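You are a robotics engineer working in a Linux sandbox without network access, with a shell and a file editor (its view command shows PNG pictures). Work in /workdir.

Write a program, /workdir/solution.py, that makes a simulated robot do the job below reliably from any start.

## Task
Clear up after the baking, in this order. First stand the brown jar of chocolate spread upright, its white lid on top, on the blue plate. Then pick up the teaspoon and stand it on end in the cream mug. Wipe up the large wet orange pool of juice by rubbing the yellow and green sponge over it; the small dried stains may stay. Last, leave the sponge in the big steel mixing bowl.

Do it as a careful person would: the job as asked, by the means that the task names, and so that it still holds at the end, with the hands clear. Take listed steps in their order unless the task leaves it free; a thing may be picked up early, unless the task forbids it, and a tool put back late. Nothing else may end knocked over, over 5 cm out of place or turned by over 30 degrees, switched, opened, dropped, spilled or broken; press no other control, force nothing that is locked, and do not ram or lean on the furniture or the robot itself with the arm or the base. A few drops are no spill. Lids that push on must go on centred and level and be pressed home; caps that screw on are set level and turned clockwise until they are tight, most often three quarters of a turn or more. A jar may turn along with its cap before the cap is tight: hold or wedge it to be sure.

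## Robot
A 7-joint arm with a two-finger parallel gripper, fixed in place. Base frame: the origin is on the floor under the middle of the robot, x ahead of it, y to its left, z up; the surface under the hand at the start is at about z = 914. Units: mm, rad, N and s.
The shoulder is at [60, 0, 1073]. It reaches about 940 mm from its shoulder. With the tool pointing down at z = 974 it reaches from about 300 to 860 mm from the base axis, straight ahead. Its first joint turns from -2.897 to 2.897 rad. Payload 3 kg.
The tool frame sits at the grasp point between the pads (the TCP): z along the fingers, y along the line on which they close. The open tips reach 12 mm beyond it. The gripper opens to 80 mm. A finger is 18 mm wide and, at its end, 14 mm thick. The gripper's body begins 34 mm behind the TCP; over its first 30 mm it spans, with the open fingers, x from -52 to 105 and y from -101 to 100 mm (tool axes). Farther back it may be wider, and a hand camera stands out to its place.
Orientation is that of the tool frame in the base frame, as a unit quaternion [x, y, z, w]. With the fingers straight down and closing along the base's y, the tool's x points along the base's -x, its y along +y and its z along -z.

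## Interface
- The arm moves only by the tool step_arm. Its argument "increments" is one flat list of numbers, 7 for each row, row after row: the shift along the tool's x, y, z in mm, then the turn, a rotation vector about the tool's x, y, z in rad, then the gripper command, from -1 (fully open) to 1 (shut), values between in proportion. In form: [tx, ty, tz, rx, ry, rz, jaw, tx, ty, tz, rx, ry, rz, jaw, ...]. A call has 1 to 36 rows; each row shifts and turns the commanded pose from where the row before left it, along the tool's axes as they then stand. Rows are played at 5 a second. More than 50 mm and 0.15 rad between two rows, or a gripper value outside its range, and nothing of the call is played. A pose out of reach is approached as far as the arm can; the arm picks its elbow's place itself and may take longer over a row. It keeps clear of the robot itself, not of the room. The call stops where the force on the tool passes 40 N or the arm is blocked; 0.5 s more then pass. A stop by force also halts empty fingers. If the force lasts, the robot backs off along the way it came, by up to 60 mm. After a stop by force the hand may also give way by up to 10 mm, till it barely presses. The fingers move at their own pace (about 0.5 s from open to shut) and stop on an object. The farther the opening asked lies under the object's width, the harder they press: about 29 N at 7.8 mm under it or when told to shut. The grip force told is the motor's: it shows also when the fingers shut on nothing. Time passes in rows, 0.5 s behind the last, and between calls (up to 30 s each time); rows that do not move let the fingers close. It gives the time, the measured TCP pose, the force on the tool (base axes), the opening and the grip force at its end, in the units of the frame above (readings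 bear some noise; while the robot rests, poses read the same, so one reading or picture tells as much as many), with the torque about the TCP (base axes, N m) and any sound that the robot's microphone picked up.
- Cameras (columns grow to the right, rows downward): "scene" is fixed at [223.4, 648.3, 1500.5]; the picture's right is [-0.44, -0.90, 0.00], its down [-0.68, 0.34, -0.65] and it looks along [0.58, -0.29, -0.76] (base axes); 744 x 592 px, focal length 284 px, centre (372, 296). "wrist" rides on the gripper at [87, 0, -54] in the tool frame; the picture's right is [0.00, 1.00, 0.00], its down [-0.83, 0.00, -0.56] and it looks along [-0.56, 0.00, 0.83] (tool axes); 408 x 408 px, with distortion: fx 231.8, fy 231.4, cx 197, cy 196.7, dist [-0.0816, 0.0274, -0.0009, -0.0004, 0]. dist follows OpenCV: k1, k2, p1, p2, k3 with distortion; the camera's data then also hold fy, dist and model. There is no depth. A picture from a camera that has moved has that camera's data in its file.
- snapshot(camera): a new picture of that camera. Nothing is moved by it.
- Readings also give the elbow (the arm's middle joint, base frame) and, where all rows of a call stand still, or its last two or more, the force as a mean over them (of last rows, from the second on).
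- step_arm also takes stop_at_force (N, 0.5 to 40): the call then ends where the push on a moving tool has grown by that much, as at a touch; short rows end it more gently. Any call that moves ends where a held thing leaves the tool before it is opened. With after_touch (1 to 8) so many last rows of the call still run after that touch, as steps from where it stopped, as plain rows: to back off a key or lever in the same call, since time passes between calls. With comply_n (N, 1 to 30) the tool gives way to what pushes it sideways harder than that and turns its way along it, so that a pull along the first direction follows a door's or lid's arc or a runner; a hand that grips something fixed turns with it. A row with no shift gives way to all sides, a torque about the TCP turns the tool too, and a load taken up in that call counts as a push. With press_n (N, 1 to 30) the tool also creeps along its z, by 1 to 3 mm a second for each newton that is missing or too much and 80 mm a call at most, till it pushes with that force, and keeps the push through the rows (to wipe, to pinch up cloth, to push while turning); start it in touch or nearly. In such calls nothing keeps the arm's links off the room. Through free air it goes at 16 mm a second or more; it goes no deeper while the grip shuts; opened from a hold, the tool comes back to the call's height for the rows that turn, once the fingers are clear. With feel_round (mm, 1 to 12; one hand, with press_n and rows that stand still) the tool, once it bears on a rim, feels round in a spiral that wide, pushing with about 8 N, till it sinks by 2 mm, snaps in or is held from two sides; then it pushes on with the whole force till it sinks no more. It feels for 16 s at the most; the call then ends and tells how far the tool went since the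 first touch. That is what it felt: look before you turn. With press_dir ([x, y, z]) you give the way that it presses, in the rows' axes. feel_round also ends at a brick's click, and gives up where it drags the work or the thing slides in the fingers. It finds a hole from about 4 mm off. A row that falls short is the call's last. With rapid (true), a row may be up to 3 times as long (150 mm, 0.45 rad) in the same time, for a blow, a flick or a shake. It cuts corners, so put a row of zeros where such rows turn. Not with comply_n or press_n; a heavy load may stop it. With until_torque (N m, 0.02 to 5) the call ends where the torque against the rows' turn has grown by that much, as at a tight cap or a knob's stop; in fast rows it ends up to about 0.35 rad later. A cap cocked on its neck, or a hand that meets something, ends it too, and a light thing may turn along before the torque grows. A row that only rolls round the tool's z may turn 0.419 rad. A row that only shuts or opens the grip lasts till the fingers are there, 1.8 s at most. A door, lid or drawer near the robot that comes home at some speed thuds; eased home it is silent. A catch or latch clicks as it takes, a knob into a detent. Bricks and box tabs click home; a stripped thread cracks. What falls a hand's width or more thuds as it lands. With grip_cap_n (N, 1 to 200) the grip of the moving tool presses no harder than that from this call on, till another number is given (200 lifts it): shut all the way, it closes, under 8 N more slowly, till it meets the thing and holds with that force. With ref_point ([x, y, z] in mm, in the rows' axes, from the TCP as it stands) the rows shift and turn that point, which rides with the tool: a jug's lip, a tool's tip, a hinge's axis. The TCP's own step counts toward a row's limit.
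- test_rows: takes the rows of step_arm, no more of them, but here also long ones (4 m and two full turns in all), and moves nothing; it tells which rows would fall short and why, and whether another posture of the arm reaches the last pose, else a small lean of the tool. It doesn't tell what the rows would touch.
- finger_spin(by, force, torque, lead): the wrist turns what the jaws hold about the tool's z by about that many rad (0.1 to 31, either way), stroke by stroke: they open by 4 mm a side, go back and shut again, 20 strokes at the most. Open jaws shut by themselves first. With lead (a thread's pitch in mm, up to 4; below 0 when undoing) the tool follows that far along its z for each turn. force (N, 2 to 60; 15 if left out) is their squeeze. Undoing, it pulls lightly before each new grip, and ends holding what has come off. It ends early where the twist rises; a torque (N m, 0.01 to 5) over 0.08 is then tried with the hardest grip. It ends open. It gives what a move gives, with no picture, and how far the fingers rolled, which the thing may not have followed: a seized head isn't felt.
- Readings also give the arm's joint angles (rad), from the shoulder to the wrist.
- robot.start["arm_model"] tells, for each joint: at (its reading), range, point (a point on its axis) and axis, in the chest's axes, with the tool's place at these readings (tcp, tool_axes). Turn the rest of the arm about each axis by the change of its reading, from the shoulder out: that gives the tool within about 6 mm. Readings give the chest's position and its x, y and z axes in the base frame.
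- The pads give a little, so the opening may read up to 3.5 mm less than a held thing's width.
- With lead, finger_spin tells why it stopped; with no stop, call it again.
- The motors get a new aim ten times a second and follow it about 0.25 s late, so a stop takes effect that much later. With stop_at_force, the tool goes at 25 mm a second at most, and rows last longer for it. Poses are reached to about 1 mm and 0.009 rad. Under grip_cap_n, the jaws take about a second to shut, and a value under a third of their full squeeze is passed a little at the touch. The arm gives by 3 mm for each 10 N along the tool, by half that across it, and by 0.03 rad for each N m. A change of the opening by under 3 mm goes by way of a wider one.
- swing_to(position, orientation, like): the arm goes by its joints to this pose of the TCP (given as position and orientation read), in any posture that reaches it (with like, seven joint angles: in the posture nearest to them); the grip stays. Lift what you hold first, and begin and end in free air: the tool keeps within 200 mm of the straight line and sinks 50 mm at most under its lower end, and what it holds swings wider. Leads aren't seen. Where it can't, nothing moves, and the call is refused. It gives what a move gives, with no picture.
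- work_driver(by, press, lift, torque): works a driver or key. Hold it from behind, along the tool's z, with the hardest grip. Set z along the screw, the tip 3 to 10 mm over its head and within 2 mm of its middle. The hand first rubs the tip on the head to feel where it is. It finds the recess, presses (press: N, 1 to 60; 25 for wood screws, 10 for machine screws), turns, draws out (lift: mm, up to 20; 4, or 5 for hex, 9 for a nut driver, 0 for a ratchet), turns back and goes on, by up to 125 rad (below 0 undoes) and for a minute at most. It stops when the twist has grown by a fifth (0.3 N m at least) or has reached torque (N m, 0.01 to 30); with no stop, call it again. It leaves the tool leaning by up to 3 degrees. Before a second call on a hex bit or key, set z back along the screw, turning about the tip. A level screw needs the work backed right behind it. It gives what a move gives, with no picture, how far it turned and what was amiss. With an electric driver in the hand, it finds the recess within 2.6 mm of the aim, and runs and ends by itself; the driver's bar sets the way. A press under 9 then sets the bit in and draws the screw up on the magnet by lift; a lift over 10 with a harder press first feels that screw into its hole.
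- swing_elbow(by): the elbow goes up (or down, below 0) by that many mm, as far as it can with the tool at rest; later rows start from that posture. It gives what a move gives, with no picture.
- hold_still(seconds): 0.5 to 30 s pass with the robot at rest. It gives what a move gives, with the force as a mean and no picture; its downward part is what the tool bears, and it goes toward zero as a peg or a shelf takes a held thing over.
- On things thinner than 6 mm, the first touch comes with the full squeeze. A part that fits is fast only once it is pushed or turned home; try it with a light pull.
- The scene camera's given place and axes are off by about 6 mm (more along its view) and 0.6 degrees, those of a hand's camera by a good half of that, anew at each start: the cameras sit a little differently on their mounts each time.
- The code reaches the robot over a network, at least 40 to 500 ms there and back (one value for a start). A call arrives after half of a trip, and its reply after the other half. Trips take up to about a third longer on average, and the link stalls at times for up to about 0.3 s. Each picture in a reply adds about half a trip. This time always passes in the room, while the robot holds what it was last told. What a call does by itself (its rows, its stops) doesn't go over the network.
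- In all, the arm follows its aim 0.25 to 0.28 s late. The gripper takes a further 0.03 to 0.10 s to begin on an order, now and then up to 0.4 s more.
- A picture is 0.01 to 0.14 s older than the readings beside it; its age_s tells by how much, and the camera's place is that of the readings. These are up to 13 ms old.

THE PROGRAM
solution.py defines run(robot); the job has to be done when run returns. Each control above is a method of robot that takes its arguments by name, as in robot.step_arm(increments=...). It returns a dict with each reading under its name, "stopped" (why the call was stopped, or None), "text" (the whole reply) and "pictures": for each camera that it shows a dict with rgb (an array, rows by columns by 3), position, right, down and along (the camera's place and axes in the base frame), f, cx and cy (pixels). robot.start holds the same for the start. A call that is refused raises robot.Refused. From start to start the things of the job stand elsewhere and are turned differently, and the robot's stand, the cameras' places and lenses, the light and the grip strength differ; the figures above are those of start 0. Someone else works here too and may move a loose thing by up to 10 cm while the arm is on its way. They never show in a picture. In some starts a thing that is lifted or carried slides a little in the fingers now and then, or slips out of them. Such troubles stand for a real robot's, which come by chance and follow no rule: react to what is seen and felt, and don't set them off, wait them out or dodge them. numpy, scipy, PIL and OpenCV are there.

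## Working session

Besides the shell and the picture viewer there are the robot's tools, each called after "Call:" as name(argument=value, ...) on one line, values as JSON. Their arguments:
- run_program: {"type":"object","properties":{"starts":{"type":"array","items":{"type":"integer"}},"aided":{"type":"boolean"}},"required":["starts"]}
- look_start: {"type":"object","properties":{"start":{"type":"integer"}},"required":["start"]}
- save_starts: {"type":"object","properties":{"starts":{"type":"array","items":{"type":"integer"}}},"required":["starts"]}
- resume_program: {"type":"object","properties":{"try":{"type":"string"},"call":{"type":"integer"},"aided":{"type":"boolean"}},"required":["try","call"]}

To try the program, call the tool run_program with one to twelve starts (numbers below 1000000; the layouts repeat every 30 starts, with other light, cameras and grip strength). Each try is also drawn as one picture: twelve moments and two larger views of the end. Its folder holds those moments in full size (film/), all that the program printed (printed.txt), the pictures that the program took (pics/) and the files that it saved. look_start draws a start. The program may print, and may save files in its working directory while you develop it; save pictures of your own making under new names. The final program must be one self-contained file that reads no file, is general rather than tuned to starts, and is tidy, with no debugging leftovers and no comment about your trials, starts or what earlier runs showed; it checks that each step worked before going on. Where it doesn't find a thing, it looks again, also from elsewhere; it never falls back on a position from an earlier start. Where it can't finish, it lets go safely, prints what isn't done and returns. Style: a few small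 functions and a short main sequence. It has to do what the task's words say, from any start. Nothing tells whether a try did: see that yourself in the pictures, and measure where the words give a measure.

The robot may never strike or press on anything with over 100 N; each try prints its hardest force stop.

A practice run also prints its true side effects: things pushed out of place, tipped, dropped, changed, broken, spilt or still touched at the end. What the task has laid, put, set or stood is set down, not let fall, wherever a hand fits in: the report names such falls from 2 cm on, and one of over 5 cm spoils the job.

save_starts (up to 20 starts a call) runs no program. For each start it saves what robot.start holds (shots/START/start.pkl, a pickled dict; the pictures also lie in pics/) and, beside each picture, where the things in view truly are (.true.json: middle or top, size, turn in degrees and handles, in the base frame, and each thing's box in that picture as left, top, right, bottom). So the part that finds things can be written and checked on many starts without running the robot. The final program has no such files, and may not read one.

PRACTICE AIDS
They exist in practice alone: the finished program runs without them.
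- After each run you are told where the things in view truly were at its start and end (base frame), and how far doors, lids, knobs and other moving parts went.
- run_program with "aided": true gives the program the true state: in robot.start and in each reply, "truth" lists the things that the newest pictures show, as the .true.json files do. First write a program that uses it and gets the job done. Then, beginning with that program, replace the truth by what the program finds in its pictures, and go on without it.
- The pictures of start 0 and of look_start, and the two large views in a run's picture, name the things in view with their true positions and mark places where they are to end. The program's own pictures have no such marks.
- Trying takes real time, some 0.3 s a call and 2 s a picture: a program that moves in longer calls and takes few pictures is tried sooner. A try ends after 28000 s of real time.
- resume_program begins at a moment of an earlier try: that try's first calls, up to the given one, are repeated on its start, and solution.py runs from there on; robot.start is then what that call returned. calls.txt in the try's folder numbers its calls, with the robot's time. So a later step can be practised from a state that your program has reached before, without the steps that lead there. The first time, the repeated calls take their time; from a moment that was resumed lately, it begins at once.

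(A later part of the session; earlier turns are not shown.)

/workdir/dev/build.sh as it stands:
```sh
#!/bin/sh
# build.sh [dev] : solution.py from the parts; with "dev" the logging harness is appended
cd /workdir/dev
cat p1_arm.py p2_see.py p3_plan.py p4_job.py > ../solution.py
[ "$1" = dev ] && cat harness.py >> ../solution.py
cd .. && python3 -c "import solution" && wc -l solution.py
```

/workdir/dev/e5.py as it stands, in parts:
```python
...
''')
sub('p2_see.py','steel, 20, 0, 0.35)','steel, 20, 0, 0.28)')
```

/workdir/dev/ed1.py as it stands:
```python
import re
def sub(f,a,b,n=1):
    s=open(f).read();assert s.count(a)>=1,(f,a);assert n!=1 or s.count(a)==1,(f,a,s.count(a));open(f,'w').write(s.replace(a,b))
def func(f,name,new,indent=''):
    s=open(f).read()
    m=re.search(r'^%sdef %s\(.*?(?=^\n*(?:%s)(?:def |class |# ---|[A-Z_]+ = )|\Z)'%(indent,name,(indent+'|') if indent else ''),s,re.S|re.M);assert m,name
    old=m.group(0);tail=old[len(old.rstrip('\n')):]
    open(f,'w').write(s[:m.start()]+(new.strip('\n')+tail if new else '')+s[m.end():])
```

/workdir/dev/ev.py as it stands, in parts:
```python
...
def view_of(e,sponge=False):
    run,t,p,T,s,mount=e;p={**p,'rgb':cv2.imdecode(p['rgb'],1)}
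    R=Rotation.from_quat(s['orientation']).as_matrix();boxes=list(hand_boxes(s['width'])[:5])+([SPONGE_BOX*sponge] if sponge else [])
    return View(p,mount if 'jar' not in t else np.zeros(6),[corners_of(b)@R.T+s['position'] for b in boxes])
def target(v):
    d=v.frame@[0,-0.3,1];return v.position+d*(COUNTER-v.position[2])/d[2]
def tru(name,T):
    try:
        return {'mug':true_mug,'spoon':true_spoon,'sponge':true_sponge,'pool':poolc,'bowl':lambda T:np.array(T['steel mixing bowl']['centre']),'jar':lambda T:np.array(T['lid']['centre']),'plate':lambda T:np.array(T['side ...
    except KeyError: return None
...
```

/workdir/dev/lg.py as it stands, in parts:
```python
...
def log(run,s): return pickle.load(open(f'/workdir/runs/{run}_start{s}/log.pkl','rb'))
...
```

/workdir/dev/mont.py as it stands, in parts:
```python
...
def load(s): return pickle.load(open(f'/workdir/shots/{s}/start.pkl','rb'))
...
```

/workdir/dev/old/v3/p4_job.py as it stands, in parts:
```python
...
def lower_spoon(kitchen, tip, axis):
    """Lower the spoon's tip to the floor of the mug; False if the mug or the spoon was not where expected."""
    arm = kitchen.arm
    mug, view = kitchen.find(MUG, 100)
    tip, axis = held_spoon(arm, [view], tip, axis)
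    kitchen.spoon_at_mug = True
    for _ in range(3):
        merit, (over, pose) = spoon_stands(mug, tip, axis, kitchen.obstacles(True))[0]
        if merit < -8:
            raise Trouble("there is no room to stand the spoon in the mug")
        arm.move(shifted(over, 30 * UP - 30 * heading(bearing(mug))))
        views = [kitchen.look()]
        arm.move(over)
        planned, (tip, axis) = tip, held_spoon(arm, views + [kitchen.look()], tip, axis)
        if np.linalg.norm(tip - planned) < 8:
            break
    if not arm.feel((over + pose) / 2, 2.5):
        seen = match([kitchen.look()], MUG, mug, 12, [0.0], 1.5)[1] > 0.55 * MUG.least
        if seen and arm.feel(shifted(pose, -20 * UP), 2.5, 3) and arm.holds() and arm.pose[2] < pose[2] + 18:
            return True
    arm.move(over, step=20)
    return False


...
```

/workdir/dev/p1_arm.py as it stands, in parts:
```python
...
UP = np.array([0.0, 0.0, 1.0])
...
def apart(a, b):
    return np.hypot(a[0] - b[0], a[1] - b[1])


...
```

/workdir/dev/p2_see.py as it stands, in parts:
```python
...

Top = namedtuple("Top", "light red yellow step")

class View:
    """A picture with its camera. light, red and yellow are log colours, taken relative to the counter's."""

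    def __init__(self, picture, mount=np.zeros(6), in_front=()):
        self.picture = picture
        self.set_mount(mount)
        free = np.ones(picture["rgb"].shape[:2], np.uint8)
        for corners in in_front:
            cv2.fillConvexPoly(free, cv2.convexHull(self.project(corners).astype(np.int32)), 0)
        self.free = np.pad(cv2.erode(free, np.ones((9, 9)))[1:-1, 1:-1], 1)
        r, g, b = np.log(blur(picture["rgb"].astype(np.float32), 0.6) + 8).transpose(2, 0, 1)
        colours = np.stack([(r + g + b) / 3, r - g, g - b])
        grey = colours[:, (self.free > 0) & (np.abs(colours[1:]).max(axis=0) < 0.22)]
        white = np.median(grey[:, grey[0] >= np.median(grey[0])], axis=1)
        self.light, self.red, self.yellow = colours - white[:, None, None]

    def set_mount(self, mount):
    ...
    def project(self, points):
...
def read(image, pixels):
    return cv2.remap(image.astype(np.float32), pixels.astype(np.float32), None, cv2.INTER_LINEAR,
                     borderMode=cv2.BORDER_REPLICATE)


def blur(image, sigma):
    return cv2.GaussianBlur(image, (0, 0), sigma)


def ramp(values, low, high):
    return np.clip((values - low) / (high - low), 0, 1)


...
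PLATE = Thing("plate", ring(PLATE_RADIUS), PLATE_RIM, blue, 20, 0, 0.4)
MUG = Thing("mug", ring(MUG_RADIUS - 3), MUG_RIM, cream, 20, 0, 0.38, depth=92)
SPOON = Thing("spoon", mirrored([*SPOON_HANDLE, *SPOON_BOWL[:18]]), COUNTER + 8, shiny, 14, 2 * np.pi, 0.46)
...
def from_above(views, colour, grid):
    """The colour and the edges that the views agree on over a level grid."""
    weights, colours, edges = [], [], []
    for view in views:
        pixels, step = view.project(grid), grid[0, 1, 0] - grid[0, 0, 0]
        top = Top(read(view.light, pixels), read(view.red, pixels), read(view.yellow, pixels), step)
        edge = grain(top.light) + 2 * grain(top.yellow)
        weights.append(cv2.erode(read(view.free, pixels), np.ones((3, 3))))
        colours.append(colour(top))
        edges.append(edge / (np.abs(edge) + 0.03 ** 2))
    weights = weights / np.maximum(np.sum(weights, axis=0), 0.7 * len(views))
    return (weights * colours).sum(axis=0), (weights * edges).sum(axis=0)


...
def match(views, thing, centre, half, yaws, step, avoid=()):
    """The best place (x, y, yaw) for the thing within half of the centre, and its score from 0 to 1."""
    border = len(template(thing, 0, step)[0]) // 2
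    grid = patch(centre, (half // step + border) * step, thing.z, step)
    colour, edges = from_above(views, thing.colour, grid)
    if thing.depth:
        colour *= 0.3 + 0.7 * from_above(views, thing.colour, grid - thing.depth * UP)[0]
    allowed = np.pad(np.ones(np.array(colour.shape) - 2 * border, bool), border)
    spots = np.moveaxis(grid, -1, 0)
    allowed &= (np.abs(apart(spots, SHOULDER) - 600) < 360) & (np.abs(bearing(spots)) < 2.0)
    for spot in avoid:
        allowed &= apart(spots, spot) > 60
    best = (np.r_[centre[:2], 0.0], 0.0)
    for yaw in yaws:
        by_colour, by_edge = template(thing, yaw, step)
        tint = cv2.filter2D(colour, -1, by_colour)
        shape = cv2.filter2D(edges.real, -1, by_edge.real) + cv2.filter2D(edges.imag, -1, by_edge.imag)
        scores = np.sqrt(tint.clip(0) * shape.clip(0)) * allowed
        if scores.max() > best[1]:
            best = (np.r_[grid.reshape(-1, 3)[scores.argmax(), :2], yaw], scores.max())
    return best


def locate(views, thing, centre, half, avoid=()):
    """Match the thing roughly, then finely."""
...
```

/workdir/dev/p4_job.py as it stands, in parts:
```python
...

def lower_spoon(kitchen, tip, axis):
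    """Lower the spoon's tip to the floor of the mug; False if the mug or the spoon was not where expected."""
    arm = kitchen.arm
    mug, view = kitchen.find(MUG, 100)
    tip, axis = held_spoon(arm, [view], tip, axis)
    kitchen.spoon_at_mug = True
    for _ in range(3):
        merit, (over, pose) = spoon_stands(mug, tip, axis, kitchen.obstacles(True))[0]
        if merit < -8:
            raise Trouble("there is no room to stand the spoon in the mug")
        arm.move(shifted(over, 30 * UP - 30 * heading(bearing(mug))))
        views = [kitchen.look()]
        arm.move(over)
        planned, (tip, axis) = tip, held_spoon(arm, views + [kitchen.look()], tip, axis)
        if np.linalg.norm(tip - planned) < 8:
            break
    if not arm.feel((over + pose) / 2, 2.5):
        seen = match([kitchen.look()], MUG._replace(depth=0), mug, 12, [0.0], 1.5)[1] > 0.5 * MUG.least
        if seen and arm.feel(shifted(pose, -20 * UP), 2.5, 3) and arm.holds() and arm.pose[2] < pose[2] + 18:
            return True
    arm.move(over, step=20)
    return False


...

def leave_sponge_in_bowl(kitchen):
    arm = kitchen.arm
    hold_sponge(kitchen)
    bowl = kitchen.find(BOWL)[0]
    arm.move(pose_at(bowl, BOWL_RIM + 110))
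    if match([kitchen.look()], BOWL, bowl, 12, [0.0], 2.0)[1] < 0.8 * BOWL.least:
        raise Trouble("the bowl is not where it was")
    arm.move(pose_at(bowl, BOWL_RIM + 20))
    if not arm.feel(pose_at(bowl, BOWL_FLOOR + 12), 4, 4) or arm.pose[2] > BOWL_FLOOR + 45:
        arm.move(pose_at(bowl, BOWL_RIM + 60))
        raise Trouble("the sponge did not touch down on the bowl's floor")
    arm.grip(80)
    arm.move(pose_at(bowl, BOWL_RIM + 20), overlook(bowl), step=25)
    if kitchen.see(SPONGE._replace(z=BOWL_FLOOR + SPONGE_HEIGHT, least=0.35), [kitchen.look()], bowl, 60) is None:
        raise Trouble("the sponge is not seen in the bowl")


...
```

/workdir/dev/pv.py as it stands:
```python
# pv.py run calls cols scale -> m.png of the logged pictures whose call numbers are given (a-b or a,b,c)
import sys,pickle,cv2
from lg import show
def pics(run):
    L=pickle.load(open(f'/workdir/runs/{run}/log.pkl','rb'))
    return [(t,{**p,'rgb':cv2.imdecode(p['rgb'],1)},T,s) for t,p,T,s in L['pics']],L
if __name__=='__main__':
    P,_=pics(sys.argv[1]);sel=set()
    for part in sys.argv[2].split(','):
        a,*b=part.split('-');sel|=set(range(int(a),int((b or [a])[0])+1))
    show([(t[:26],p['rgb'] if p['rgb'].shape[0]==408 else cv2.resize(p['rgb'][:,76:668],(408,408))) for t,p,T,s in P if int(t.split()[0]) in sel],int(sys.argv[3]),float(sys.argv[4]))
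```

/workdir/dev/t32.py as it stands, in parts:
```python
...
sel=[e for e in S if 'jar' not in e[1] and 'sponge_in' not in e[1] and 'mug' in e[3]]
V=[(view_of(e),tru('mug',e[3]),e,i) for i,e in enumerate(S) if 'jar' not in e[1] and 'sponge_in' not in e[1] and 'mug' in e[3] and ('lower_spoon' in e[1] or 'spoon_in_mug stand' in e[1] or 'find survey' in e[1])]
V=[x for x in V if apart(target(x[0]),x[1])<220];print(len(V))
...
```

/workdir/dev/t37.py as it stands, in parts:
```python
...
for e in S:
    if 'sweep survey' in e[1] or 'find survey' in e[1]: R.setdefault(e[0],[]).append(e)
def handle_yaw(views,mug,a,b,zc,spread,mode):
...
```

```bash
cd /workdir/dev && python3 - <<'E'
from ed1 import *
f='p2_see.py'
sub(f,'Top = namedtuple("Top", "light red yellow step")','Top = namedtuple("Top", "light red yellow glare step")')
sub(f,'''        r, g, b = np.log(blur(picture["rgb"].astype(np.float32), 0.6) + 8).transpose(2, 0, 1)
        colours = np.stack([(r + g + b) / 3, r - g, g - b])
        grey = colours[:, (self.free > 0) & (np.abs(colours[1:]).max(axis=0) < 0.22)]
        white = np.median(grey[:, grey[0] >= np.median(grey[0])], axis=1)
        self.light, self.red, self.yellow = colours - white[:, None, None]
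''','''        rgb = blur(picture["rgb"].astype(np.float32), 0.6)
        r, g, b = np.log(rgb + 8).transpose(2, 0, 1)
        light, tints = (r + g + b) / 3, np.stack([r - g, g - b])
        self.glare = ramp(rgb.mean(axis=2), 240, 253)
        grey = (self.free > 0) & (np.abs(tints).max(axis=0) < 0.22)
        self.light = light - np.percentile(light[grey], 75)
        grey &= self.glare < 0.3
        white = np.median(tints[:, grey & (light >= np.median(light[grey]))], axis=1)
        self.red, self.yellow = tints - white[:, None, None] * (1 - self.glare)
''')
sub(f,'top = Top(read(view.light, pixels), read(view.red, pixels), read(view.yellow, pixels), step)','top = Top(*(read(image, pixels) for image in (view.light, view.red, view.yellow, view.glare)), step)')
sub(f,'''        colour *= 0.3 + 0.7 * from_above(views, thing.colour, grid - thing.depth * UP)[0]''','''        below = from_above(views, lambda top: np.maximum(thing.colour(top), top.glare), grid - thing.depth * UP)[0]
        colour *= 0.3 + 0.7 * below''')
E
cat > t42.py <<'E'
from ev import *
from pv import pics
def gain(e,level):
    run,t,p,T,s,mount=e;im=cv2.imdecode(p['rgb'],1).astype(np.float32);v=view_of(e);c=v.project(np.r_[tru('mug',T)[:2],914]).astype(int)
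    loc=np.percentile(im[max(0,c[1]-60):c[1]+20,max(0,c[0]-70):c[0]+70].mean(axis=2),70)
    im=np.clip(np.clip(im*level/loc,0,255)+np.random.randn(*im.shape)*1.0,0,255).astype(np.uint8)
    return (run,t,{**p,'rgb':cv2.imencode('.png',im)[1]},T,s,mount)
E0=[e for e in S if 'jar' not in e[1] and 'sponge_in' not in e[1] and 'mug' in e[3] and ('lower_spoon' in e[1] or 'spoon_in_mug stand' in e[1] or 'find survey' in e[1])]
E0=[e for e in E0 if apart(target(view_of(e)),tru('mug',e[3]))<220]
L=pickle.load(open('/workdir/runs/016_start149/log.pkl','rb'))
E1=[('149',t,p,T,s,L['mount']) for t,p,T,s in L['pics'][:60] if 'dist' in p and 'sweep' in t]
def rep(name,E):
    r=[]
    for e in E:
        v=view_of(e);t=tru('mug',e[3]);px=v.project(np.r_[t[:2],1009])
        if not(40<px[0]<370 and 30<px[1]<300) or read(v.free,px[None,None]+np.array([[[0,0],[20,0],[-20,0],[0,20]]])).min()<1: continue
        p,a=locate([v],MUG,t,10);q,b=locate([v],MUG,t,75,[t]);w,c=locate([v],MUG,t,75);r.append((a,b*(apart(q,t)>30),apart(w,t),v.glare[:250].mean()))
    r=np.array(r);print(name,len(r),'true',np.percentile(r[:,0],[0,5,25,50]),'false',np.percentile(r[:,1],[50,95,100]),'err',np.percentile(r[:,2],[50,90,100]),'glare %.2f'%r[:,3].mean())
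if __name__=='__main__':
    rep('plain',E0);rep('149',E1)
    for l in (250,270,290,320): rep(l,[gain(e,l) for e in E0[::2]])
    for k in (0,5,10,15):
        vs=[view_of(e) for e in E1[k:k+5]];t=tru('mug',E1[k][3]);print(locate(vs,MUG,t,20),locate(vs,MUG,t,400,[t]),t)
E
time python3 t42.py
```

```text
plain 137 true [0.44 0.48 0.56 0.6 ] false [0.18 0.3  0.4 ] err [2.5  4.27 6.8 ] glare 0.00
149 8 true [0.36 0.38 0.42 0.44] false [0.21 0.3  0.31] err [1.46 2.36 2.92] glare 0.63
250 69 true [0.49 0.57 0.64 0.69] false [0.21 0.35 0.39] err [2.92 4.27 6.8 ] glare 0.31
270 69 true [0.44 0.49 0.56 0.61] false [0.21 0.31 0.33] err [2.12 4.27 6.8 ] glare 0.55
290 69 true [0.36 0.43 0.5  0.56] false [0.19 0.31 0.34] err [2.5  4.27 6.8 ] glare 0.65
320 69 true [0.29 0.37 0.45 0.49] false [0.12 0.23 0.32] err [2.92 4.27 5.7 ] glare 0.74
(array([531.62, 546.39,   0.  ]), np.float32(0.4662342)) (array([206.12, 618.39,   0.  ]), np.float32(0.14517798)) [532.62 546.39 961.  ]
(array([531.62, 546.39,   0.  ]), np.float32(0.38444063)) (array([444.62, 498.39,   0.  ]), np.float32(0.1526145)) [532.62 546.39 961.  ]
(array([530.12, 542.39,   0.  ]), np.float32(0.1141903)) (array([452.62, 502.39,   0.  ]), np.float32(0.08989341)) [532.62 546.39 961.  ]
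(array([531.62, 546.39,   0.  ]), np.float32(0.43470892)) (array([727.12, 547.89,   0.  ]), np.float32(0.21887353)) [532.62 546.39 961.  ]
real	0m27.055s
user	0m25.445s
sys	0m1.601s
```

```bash
cd /workdir/dev && python3 - <<'E'
from ed1 import *
sub('p2_see.py','cream, 20, 0, 0.38, depth','cream, 20, 0, 0.33, depth')
sub('p4_job.py','[1] > 0.5 * MUG.least','[1] > 0.55 * MUG.least')
sub('p2_see.py','''    """A picture with its camera. light, red and yellow are log colours, taken relative to the counter's."""''','''    """A picture with its camera.

    light, red and yellow are log colours, taken relative to the counter's; glare marks what is washed out.
    """''')
E
sh build.sh dev
```

```text
1212 solution.py
```

Call:
run_program(starts=[149,288,35,270,262,226,255,222,275,235,225,283], aided=true)

```text
start 149: the program ran to its end; ended at 274 s after 152 calls; force stops 0; side effects: none; picture: runs/023_start149/film.png
truly, at the start (base frame, mm): choc spread jar middle [453.0, 141.0, 973.0], turned -45.0 degrees; side plate middle [723.0, -180.0, 924.0], turned 153.0 degrees; teaspoon middle [304.0, 495.0, 921.0], turned -152.0 degrees; mug middle [523.0, 530.0, 961.0], turned -120.0 degrees; sponge middle [148.0, 512.0, 930.0]; steel mixing bowl middle [453.0, 141.0, 976.0], turned -45.0 degrees; lid middle [453.0, 141.0, 1021.0], turned -45.0 degrees
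truly, at the end (base frame, mm): choc spread jar middle [722.0, -179.0, 975.0], turned -80.0 degrees; side plate middle [723.0, -180.0, 924.0], turned 153.0 degrees; teaspoon middle [550.0, 560.0, 986.0], turned -137.0 degrees; mug middle [523.0, 530.0, 961.0], turned -119.0 degrees; sponge middle [452.0, 142.0, 934.0]; steel mixing bowl middle [453.0, 141.0, 976.0], turned -45.0 degrees; side plate middle [651.0, 283.0, 924.0], turned -45.0 degrees
truly, parts that move: coffee drawer slides from 0 (shut) to 380 (open) mm: 0 at the start, 0 to 0 on the way, 0 at the end; degreaser trigger turns from 0 (shut) to 22 (open) degrees: -0 at the start, -0 to -0 on the way, -0 at the end
All done.
t 274.1 calls 152

start 288: the program ran to its end; ended at 383 s after 220 calls; force stops 0; side effects: none; picture: runs/023_start288/film.png
truly, at the start (base frame, mm): choc spread jar middle [453.0, 212.0, 973.0], turned -45.0 degrees; side plate middle [669.0, -45.0, 924.0], turned -158.0 degrees; teaspoon middle [450.0, 489.0, 921.0], turned -151.0 degrees; mug middle [534.0, 644.0, 961.0], turned -17.0 degrees; sponge middle [312.0, 544.0, 930.0]; steel mixing bowl middle [453.0, 212.0, 976.0], turned -45.0 degrees; coffee pod middle [219.0, 651.0, 936.0], turned -45.0 degrees; can lid middle [205.0, 757.0, 1024.0], turned -45.0 degrees; pod jar lid middle [106.0, 799.0, 1028.0], turned 17.0 degrees
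truly, at the end (base frame, mm): choc spread jar middle [667.0, -47.0, 975.0], turned -78.0 degrees; side plate middle [669.0, -45.0, 924.0], turned -158.0 degrees; teaspoon middle [501.0, 626.0, 989.0], turned 56.0 degrees; mug middle [534.0, 644.0, 961.0], turned -17.0 degrees; sponge middle [453.0, 215.0, 934.0]; steel mixing bowl middle [453.0, 212.0, 976.0], turned -45.0 degrees; side plate middle [651.0, 354.0, 924.0], turned -45.0 degrees; lid middle [667.0, -47.0, 1024.0], turned -78.0 degrees
truly, parts that move: coffee drawer slides from 0 (shut) to 380 (open) mm: 0 at the start, 0 to 0 on the way, 0 at the end; degreaser trigger turns from 0 (shut) to 22 (open) degrees: -0 at the start, -0 to -0 on the way, -0 at the end
stand_spoon_in_mug: the spoon is no longer under the hand
stand_spoon_in_mug: the arm stopped on its way (stopped in row 26: the held thing left the tool; the commanded pose is now the measured one)
stand_spoon_in_mug: the arm stopped on its way (stopped in row 1: the held thing left the tool; the commanded pose is now the measured one)
All done.
t 382.6 calls 220

start 35: the program ran to its end; ended at 203 s after 114 calls; force stops 0; side effects: none; picture: runs/023_start35/film.png
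truly, at the start (base frame, mm): choc spread jar middle [417.0, 177.0, 973.0], turned -45.0 degrees; side plate middle [677.0, -113.0, 924.0], turned 164.0 degrees; teaspoon middle [286.0, 429.0, 921.0], turned -61.0 degrees; mug middle [567.0, 568.0, 961.0], turned 50.0 degrees; sponge middle [455.0, 421.0, 930.0]; steel mixing bowl middle [417.0, 177.0, 976.0], turned -45.0 degrees; lid middle [417.0, 177.0, 1021.0], turned -45.0 degrees; side plate middle [615.0, 318.0, 924.0], turned -45.0 degrees
truly, at the end (base frame, mm): choc spread jar middle [675.0, -113.0, 975.0], turned -82.0 degrees; side plate middle [677.0, -113.0, 924.0], turned 163.0 degrees; teaspoon middle [579.0, 562.0, 986.0], turned -156.0 degrees; mug middle [567.0, 568.0, 961.0], turned 50.0 degrees; sponge middle [411.0, 175.0, 934.0]; steel mixing bowl middle [417.0, 177.0, 976.0], turned -45.0 degrees; side plate middle [615.0, 318.0, 924.0], turned -45.0 degrees
truly, parts that move: degreaser trigger turns from 0 (shut) to 22 (open) degrees: -0 at the start, -0 to -0 on the way, -0 at the end
All done.
t 202.4 calls 114

start 270: the program ran to its end; ended at 240 s after 126 calls; force stops 0; side effects: none; picture: runs/023_start270/film.png
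truly, at the start (base frame, mm): choc spread jar middle [453.0, 212.0, 973.0], turned -45.0 degrees; side plate middle [741.0, -85.0, 924.0], turned -62.0 degrees; teaspoon middle [363.0, 464.0, 921.0], turned -177.0 degrees; mug middle [548.0, 595.0, 961.0], turned -66.0 degrees; sponge middle [395.0, 676.0, 930.0]; steel mixing bowl middle [453.0, 212.0, 976.0], turned -45.0 degrees
truly, at the end (base frame, mm): choc spread jar middle [745.0, -81.0, 975.0], turned -81.0 degrees; side plate middle [741.0, -85.0, 924.0], turned -62.0 degrees; teaspoon middle [557.0, 627.0, 985.0], turned -126.0 degrees; mug middle [548.0, 595.0, 961.0], turned -66.0 degrees; sponge middle [451.0, 213.0, 934.0]; steel mixing bowl middle [453.0, 212.0, 976.0], turned -45.0 degrees; side plate middle [651.0, 354.0, 924.0], turned -45.0 degrees
truly, parts that move: utensil drawer slides from 0 (shut) to 380 (open) mm: 0 at the start, 0 to 0 on the way, 0 at the end; coffee drawer slides from 0 (shut) to 380 (open) mm: 0 at the start, 0 to 0 on the way, 0 at the end; degreaser trigger turns from 0 (shut) to 22 (open) degrees: -0 at the start, -0 to -0 on the way, -0 at the end
All done.
t 239.6 calls 126

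start 262: the program ran to its end; ended at 505 s after 228 calls; force stops 0; side effects: none; picture: runs/023_start262/film.png
truly, at the start (base frame, mm): choc spread jar middle [559.0, 177.0, 973.0], turned -45.0 degrees; side plate middle [855.0, -165.0, 924.0], turned -116.0 degrees; teaspoon middle [525.0, 425.0, 921.0], turned 65.0 degrees; mug middle [646.0, 571.0, 961.0], turned -57.0 degrees; sponge middle [448.0, 581.0, 930.0]; steel mixing bowl middle [559.0, 177.0, 976.0], turned -45.0 degrees; lid middle [559.0, 177.0, 1021.0], turned -45.0 degrees
truly, at the end (base frame, mm): choc spread jar middle [854.0, -162.0, 975.0], turned -76.0 degrees; side plate middle [855.0, -165.0, 924.0], turned -116.0 degrees; teaspoon middle [624.0, 563.0, 988.0], turned 58.0 degrees; mug middle [646.0, 571.0, 961.0], turned -56.0 degrees; sponge middle [561.0, 177.0, 934.0]; steel mixing bowl middle [559.0, 177.0, 976.0], turned -45.0 degrees; side plate middle [757.0, 318.0, 924.0], turned -45.0 degrees
truly, parts that move: degreaser trigger turns from 0 (shut) to 22 (open) degrees: -0 at the start, -0 to -0 on the way, -0 at the end
stand_jar_on_plate: the arm stopped on its way (stopped in row 6: the held thing left the tool; the commanded pose is now the measured one)
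stand_spoon_in_mug: the arm stopped in a swing (the held thing left the tool; the commanded pose is now the measured one)
stand_spoon_in_mug: the spoon is no longer under the hand
All done.
t 504.2 calls 228

start 226: the program ran to its end; ended at 274 s after 144 calls; force stops 0; side effects: none; picture: runs/023_start226/film.png
truly, at the start (base frame, mm): choc spread jar middle [417.0, 318.0, 973.0], turned -45.0 degrees; side plate middle [637.0, 16.0, 924.0], turned -45.0 degrees; teaspoon middle [321.0, 559.0, 921.0], turned 152.0 degrees; mug middle [595.0, 721.0, 961.0], turned 66.0 degrees; sponge middle [320.0, 706.0, 930.0]; steel mixing bowl middle [417.0, 318.0, 976.0], turned -45.0 degrees; lid middle [417.0, 318.0, 1021.0], turned -45.0 degrees
truly, at the end (base frame, mm): choc spread jar middle [638.0, 18.0, 975.0], turned -85.0 degrees; side plate middle [637.0, 16.0, 924.0], turned -45.0 degrees; teaspoon middle [606.0, 722.0, 986.0], turned -129.0 degrees; mug middle [595.0, 721.0, 961.0], turned 66.0 degrees; sponge middle [417.0, 318.0, 934.0]; steel mixing bowl middle [417.0, 318.0, 976.0], turned -45.0 degrees; side plate middle [615.0, 460.0, 924.0], turned -45.0 degrees; lid middle [638.0, 18.0, 1024.0], turned -85.0 degrees
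truly, parts that move: coffee drawer slides from 0 (shut) to 380 (open) mm: 0 at the start, 0 to 0 on the way, 0 at the end; degreaser trigger turns from 0 (shut) to 22 (open) degrees: -0 at the start, -0 to -0 on the way, -0 at the end; utensil drawer slides from 0 (shut) to 380 (open) mm: 0 at the start, 0 to 0 on the way, 0 at the end
All done.
t 274.1 calls 144

start 255: the program ran to its end; ended at 202 s after 118 calls; force stops 0; side effects: none; picture: runs/023_start255/film.png
truly, at the start (base frame, mm): choc spread jar middle [523.0, 212.0, 973.0], turned -45.0 degrees; side plate middle [701.0, -59.0, 924.0], turned 33.0 degrees; teaspoon middle [537.0, 438.0, 921.0], turned -50.0 degrees; mug middle [635.0, 587.0, 961.0], turned 25.0 degrees; sponge middle [460.0, 576.0, 930.0]; steel mixing bowl middle [523.0, 212.0, 976.0], turned -45.0 degrees; lid middle [523.0, 212.0, 1021.0], turned -45.0 degrees
truly, at the end (base frame, mm): choc spread jar middle [703.0, -60.0, 975.0], turned -75.0 degrees; side plate middle [701.0, -59.0, 924.0], turned 33.0 degrees; teaspoon middle [638.0, 592.0, 986.0], turned -152.0 degrees; mug middle [635.0, 587.0, 961.0], turned 25.0 degrees; sponge middle [523.0, 214.0, 934.0]; steel mixing bowl middle [523.0, 212.0, 976.0], turned -45.0 degrees; lid middle [703.0, -60.0, 1024.0], turned -75.0 degrees; side plate middle [721.0, 354.0, 924.0], turned -45.0 degrees
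truly, parts that move: coffee drawer slides from 0 (shut) to 380 (open) mm: 0 at the start, 0 to 0 on the way, 0 at the end; degreaser trigger turns from 0 (shut) to 22 (open) degrees: -0 at the start, -0 to -0 on the way, -0 at the end
All done.
t 202.1 calls 118

start 222: the program ran to its end; ended at 287 s after 142 calls; force stops 0; side effects: none; picture: runs/023_start222/film.png
truly, at the start (base frame, mm): choc spread jar middle [417.0, 177.0, 973.0], turned -45.0 degrees; side plate middle [611.0, -55.0, 924.0], turned 54.0 degrees; teaspoon middle [359.0, 398.0, 921.0], turned -99.0 degrees; mug middle [599.0, 599.0, 961.0], turned -112.0 degrees; sponge middle [251.0, 517.0, 930.0]; steel mixing bowl middle [417.0, 177.0, 976.0], turned -45.0 degrees; coffee pod middle [184.0, 615.0, 936.0], turned -45.0 degrees; can lid middle [170.0, 721.0, 1024.0], turned -45.0 degrees; lid middle [417.0, 177.0, 1021.0], turned -45.0 degrees
truly, at the end (base frame, mm): choc spread jar middle [609.0, -55.0, 975.0], turned -77.0 degrees; side plate middle [611.0, -55.0, 924.0], turned 54.0 degrees; teaspoon middle [622.0, 631.0, 985.0], turned -127.0 degrees; mug middle [599.0, 599.0, 961.0], turned -112.0 degrees; sponge middle [417.0, 178.0, 934.0]; steel mixing bowl middle [417.0, 177.0, 976.0], turned -45.0 degrees; lid middle [609.0, -55.0, 1024.0], turned -77.0 degrees; side plate middle [615.0, 318.0, 924.0], turned -45.0 degrees
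truly, parts that move: utensil drawer slides from 0 (shut) to 380 (open) mm: 0 at the start, 0 to 0 on the way, 0 at the end; coffee drawer slides from 0 (shut) to 380 (open) mm: 0 at the start, 0 to 0 on the way, 0 at the end; degreaser trigger turns from 0 (shut) to 22 (open) degrees: -0 at the start, -0 to -0 on the way, -0 at the end
All done.
t 286.8 calls 142

start 275: the program ran to its end; ended at 188 s after 114 calls; force stops 0; side effects: none; picture: runs/023_start275/film.png
truly, at the start (base frame, mm): choc spread jar middle [417.0, 177.0, 973.0], turned -45.0 degrees; side plate middle [677.0, -113.0, 924.0], turned 164.0 degrees; teaspoon middle [286.0, 429.0, 921.0], turned -61.0 degrees; mug middle [567.0, 568.0, 961.0], turned 50.0 degrees; sponge middle [455.0, 421.0, 930.0]; steel mixing bowl middle [417.0, 177.0, 976.0], turned -45.0 degrees; lid middle [417.0, 177.0, 1021.0], turned -45.0 degrees; side plate middle [615.0, 318.0, 924.0], turned -45.0 degrees
truly, at the end (base frame, mm): choc spread jar middle [677.0, -111.0, 975.0], turned -82.0 degrees; side plate middle [677.0, -113.0, 924.0], turned 164.0 degrees; teaspoon middle [574.0, 568.0, 985.0], turned -134.0 degrees; mug middle [567.0, 568.0, 961.0], turned 50.0 degrees; sponge middle [411.0, 174.0, 934.0]; steel mixing bowl middle [417.0, 177.0, 976.0], turned -45.0 degrees; side plate middle [615.0, 318.0, 924.0], turned -45.0 degrees; lid middle [677.0, -111.0, 1024.0], turned -82.0 degrees
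truly, parts that move: degreaser trigger turns from 0 (shut) to 22 (open) degrees: -0 at the start, -0 to -0 on the way, -0 at the end
All done.
t 187.6 calls 114

start 235: the program ran to its end; ended at 263 s after 144 calls; force stops 0; side effects: none; picture: runs/023_start235/film.png
truly, at the start (base frame, mm): choc spread jar middle [470.0, -270.0, 973.0], turned -90.0 degrees; side plate middle [440.0, -736.0, 924.0], turned 65.0 degrees; teaspoon middle [619.0, -91.0, 921.0], turned -162.0 degrees; mug middle [870.0, -127.0, 961.0], turned -82.0 degrees; sponge middle [627.0, 50.0, 930.0]; steel mixing bowl middle [470.0, -270.0, 976.0], turned -90.0 degrees; can lid middle [680.0, 290.0, 1024.0], turned -90.0 degrees; pod jar lid middle [640.0, 390.0, 1028.0], turned -28.0 degrees; coffee pod middle [615.0, 205.0, 936.0], turned -90.0 degrees; food can middle [680.0, 290.0, 968.0], turned -90.0 degrees; coffee pod middle [690.0, 205.0, 936.0], turned -50.0 degrees
truly, at the end (base frame, mm): choc spread jar middle [440.0, -736.0, 975.0], turned -119.0 degrees; side plate middle [440.0, -736.0, 924.0], turned 65.0 degrees; teaspoon middle [891.0, -113.0, 986.0], turned 172.0 degrees; mug middle [870.0, -127.0, 961.0], turned -82.0 degrees; sponge middle [471.0, -272.0, 934.0]; steel mixing bowl middle [470.0, -270.0, 976.0], turned -90.0 degrees; side plate middle [710.0, -310.0, 924.0], turned -90.0 degrees
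truly, parts that move: coffee drawer slides from 0 (shut) to 380 (open) mm: 0 at the start, 0 to 0 on the way, 0 at the end; utensil drawer slides from 0 (shut) to 380 (open) mm: 0 at the start, 0 to 0 on the way, 0 at the end; degreaser trigger turns from 0 (shut) to 22 (open) degrees: -0 at the start, -0 to -0 on the way, -0 at the end
All done.
t 262.9 calls 144

start 225: the program ran to its end; ended at 259 s after 122 calls; force stops 0; side effects: none; picture: runs/023_start225/film.png
truly, at the start (base frame, mm): choc spread jar middle [523.0, 212.0, 973.0], turned -45.0 degrees; side plate middle [701.0, -59.0, 924.0], turned 33.0 degrees; teaspoon middle [537.0, 438.0, 921.0], turned -50.0 degrees; mug middle [635.0, 587.0, 961.0], turned 25.0 degrees; sponge middle [459.0, 576.0, 930.0]; steel mixing bowl middle [523.0, 212.0, 976.0], turned -45.0 degrees
truly, at the end (base frame, mm): choc spread jar middle [703.0, -59.0, 975.0], turned -75.0 degrees; side plate middle [701.0, -59.0, 924.0], turned 33.0 degrees; teaspoon middle [640.0, 589.0, 986.0], turned -154.0 degrees; mug middle [635.0, 587.0, 961.0], turned 25.0 degrees; sponge middle [526.0, 213.0, 934.0]; steel mixing bowl middle [523.0, 212.0, 976.0], turned -45.0 degrees; side plate middle [721.0, 354.0, 924.0], turned -45.0 degrees
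truly, parts that move: utensil drawer slides from 0 (shut) to 380 (open) mm: 0 at the start, 0 to 0 on the way, 0 at the end; coffee drawer slides from 0 (shut) to 380 (open) mm: 0 at the start, 0 to 0 on the way, 0 at the end; degreaser trigger turns from 0 (shut) to 22 (open) degrees: -0 at the start, -0 to -0 on the way, -0 at the end
All done.
t 258.0 calls 122

start 283: the program ran to its end; ended at 223 s after 122 calls; force stops 0; side effects: none; picture: runs/023_start283/film.png
truly, at the start (base frame, mm): choc spread jar middle [488.0, 177.0, 973.0], turned -45.0 degrees; side plate middle [629.0, -70.0, 924.0], turned 135.0 degrees; teaspoon middle [499.0, 470.0, 921.0], turned -68.0 degrees; mug middle [637.0, 501.0, 961.0], turned -131.0 degrees; sponge middle [459.0, 624.0, 930.0]; steel mixing bowl middle [488.0, 177.0, 976.0], turned -45.0 degrees; lid middle [488.0, 177.0, 1021.0], turned -45.0 degrees
truly, at the end (base frame, mm): choc spread jar middle [629.0, -70.0, 975.0], turned -74.0 degrees; side plate middle [629.0, -70.0, 924.0], turned 135.0 degrees; teaspoon middle [672.0, 522.0, 986.0], turned -156.0 degrees; mug middle [637.0, 501.0, 961.0], turned -131.0 degrees; sponge middle [491.0, 177.0, 934.0]; steel mixing bowl middle [488.0, 177.0, 976.0], turned -45.0 degrees; lid middle [629.0, -70.0, 1024.0], turned -74.0 degrees; side plate middle [686.0, 318.0, 924.0], turned -45.0 degrees
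truly, parts that move: coffee drawer slides from 0 (shut) to 380 (open) mm: 0 at the start, 0 to 0 on the way, 0 at the end; degreaser trigger turns from 0 (shut) to 22 (open) degrees: -0 at the start, -0 to -0 on the way, -0 at the end
All done.
t 222.5 calls 122
```

```bash
cd /workdir && ls dev && wc -l solution.py dev/p*.py dev/harness.py
```

```text
aid.py
aided_main.py
build.sh
e2.py
e3.py
e4.py
e5.py
ed1.py
ev.py
exp1.py
gb_spoon.pkl
harness.py
lg.py
m.png
mkset.py
mont.py
mounts.pkl
old
p1_arm.py
p2_see.py
p3_plan.py
p4_job.py
pm.py
pv.py
set.pkl
spy.sh
st.py
t1.py
t10.py
t11.py
t12.py
t13.py
t14.py
t15.py
t16.py
t17.py
t18.py
t19.py
t2.py
t20.py
t21.py
t22.py
t23.py
t24.py
t25.py
t26.py
t27.py
t28.py
t29.py
t3.py
t30.py
t31.py
t32.py
t33.py
t34.py
t35.py
t36.py
t37.py
t38.py
t39.py
t4.py
t40.py
t41.py
t42.py
t5.py
t6.py
t7.py
t8.py
t9.py
t_col.py
tmp_plan.py
tr.py
util.py
vv.py
  1212 solution.py
   199 dev/p1_arm.py
   319 dev/p2_see.py
   222 dev/p3_plan.py
   394 dev/p4_job.py
    18 dev/pm.py
    11 dev/pv.py
    78 dev/harness.py
  2453 total
```

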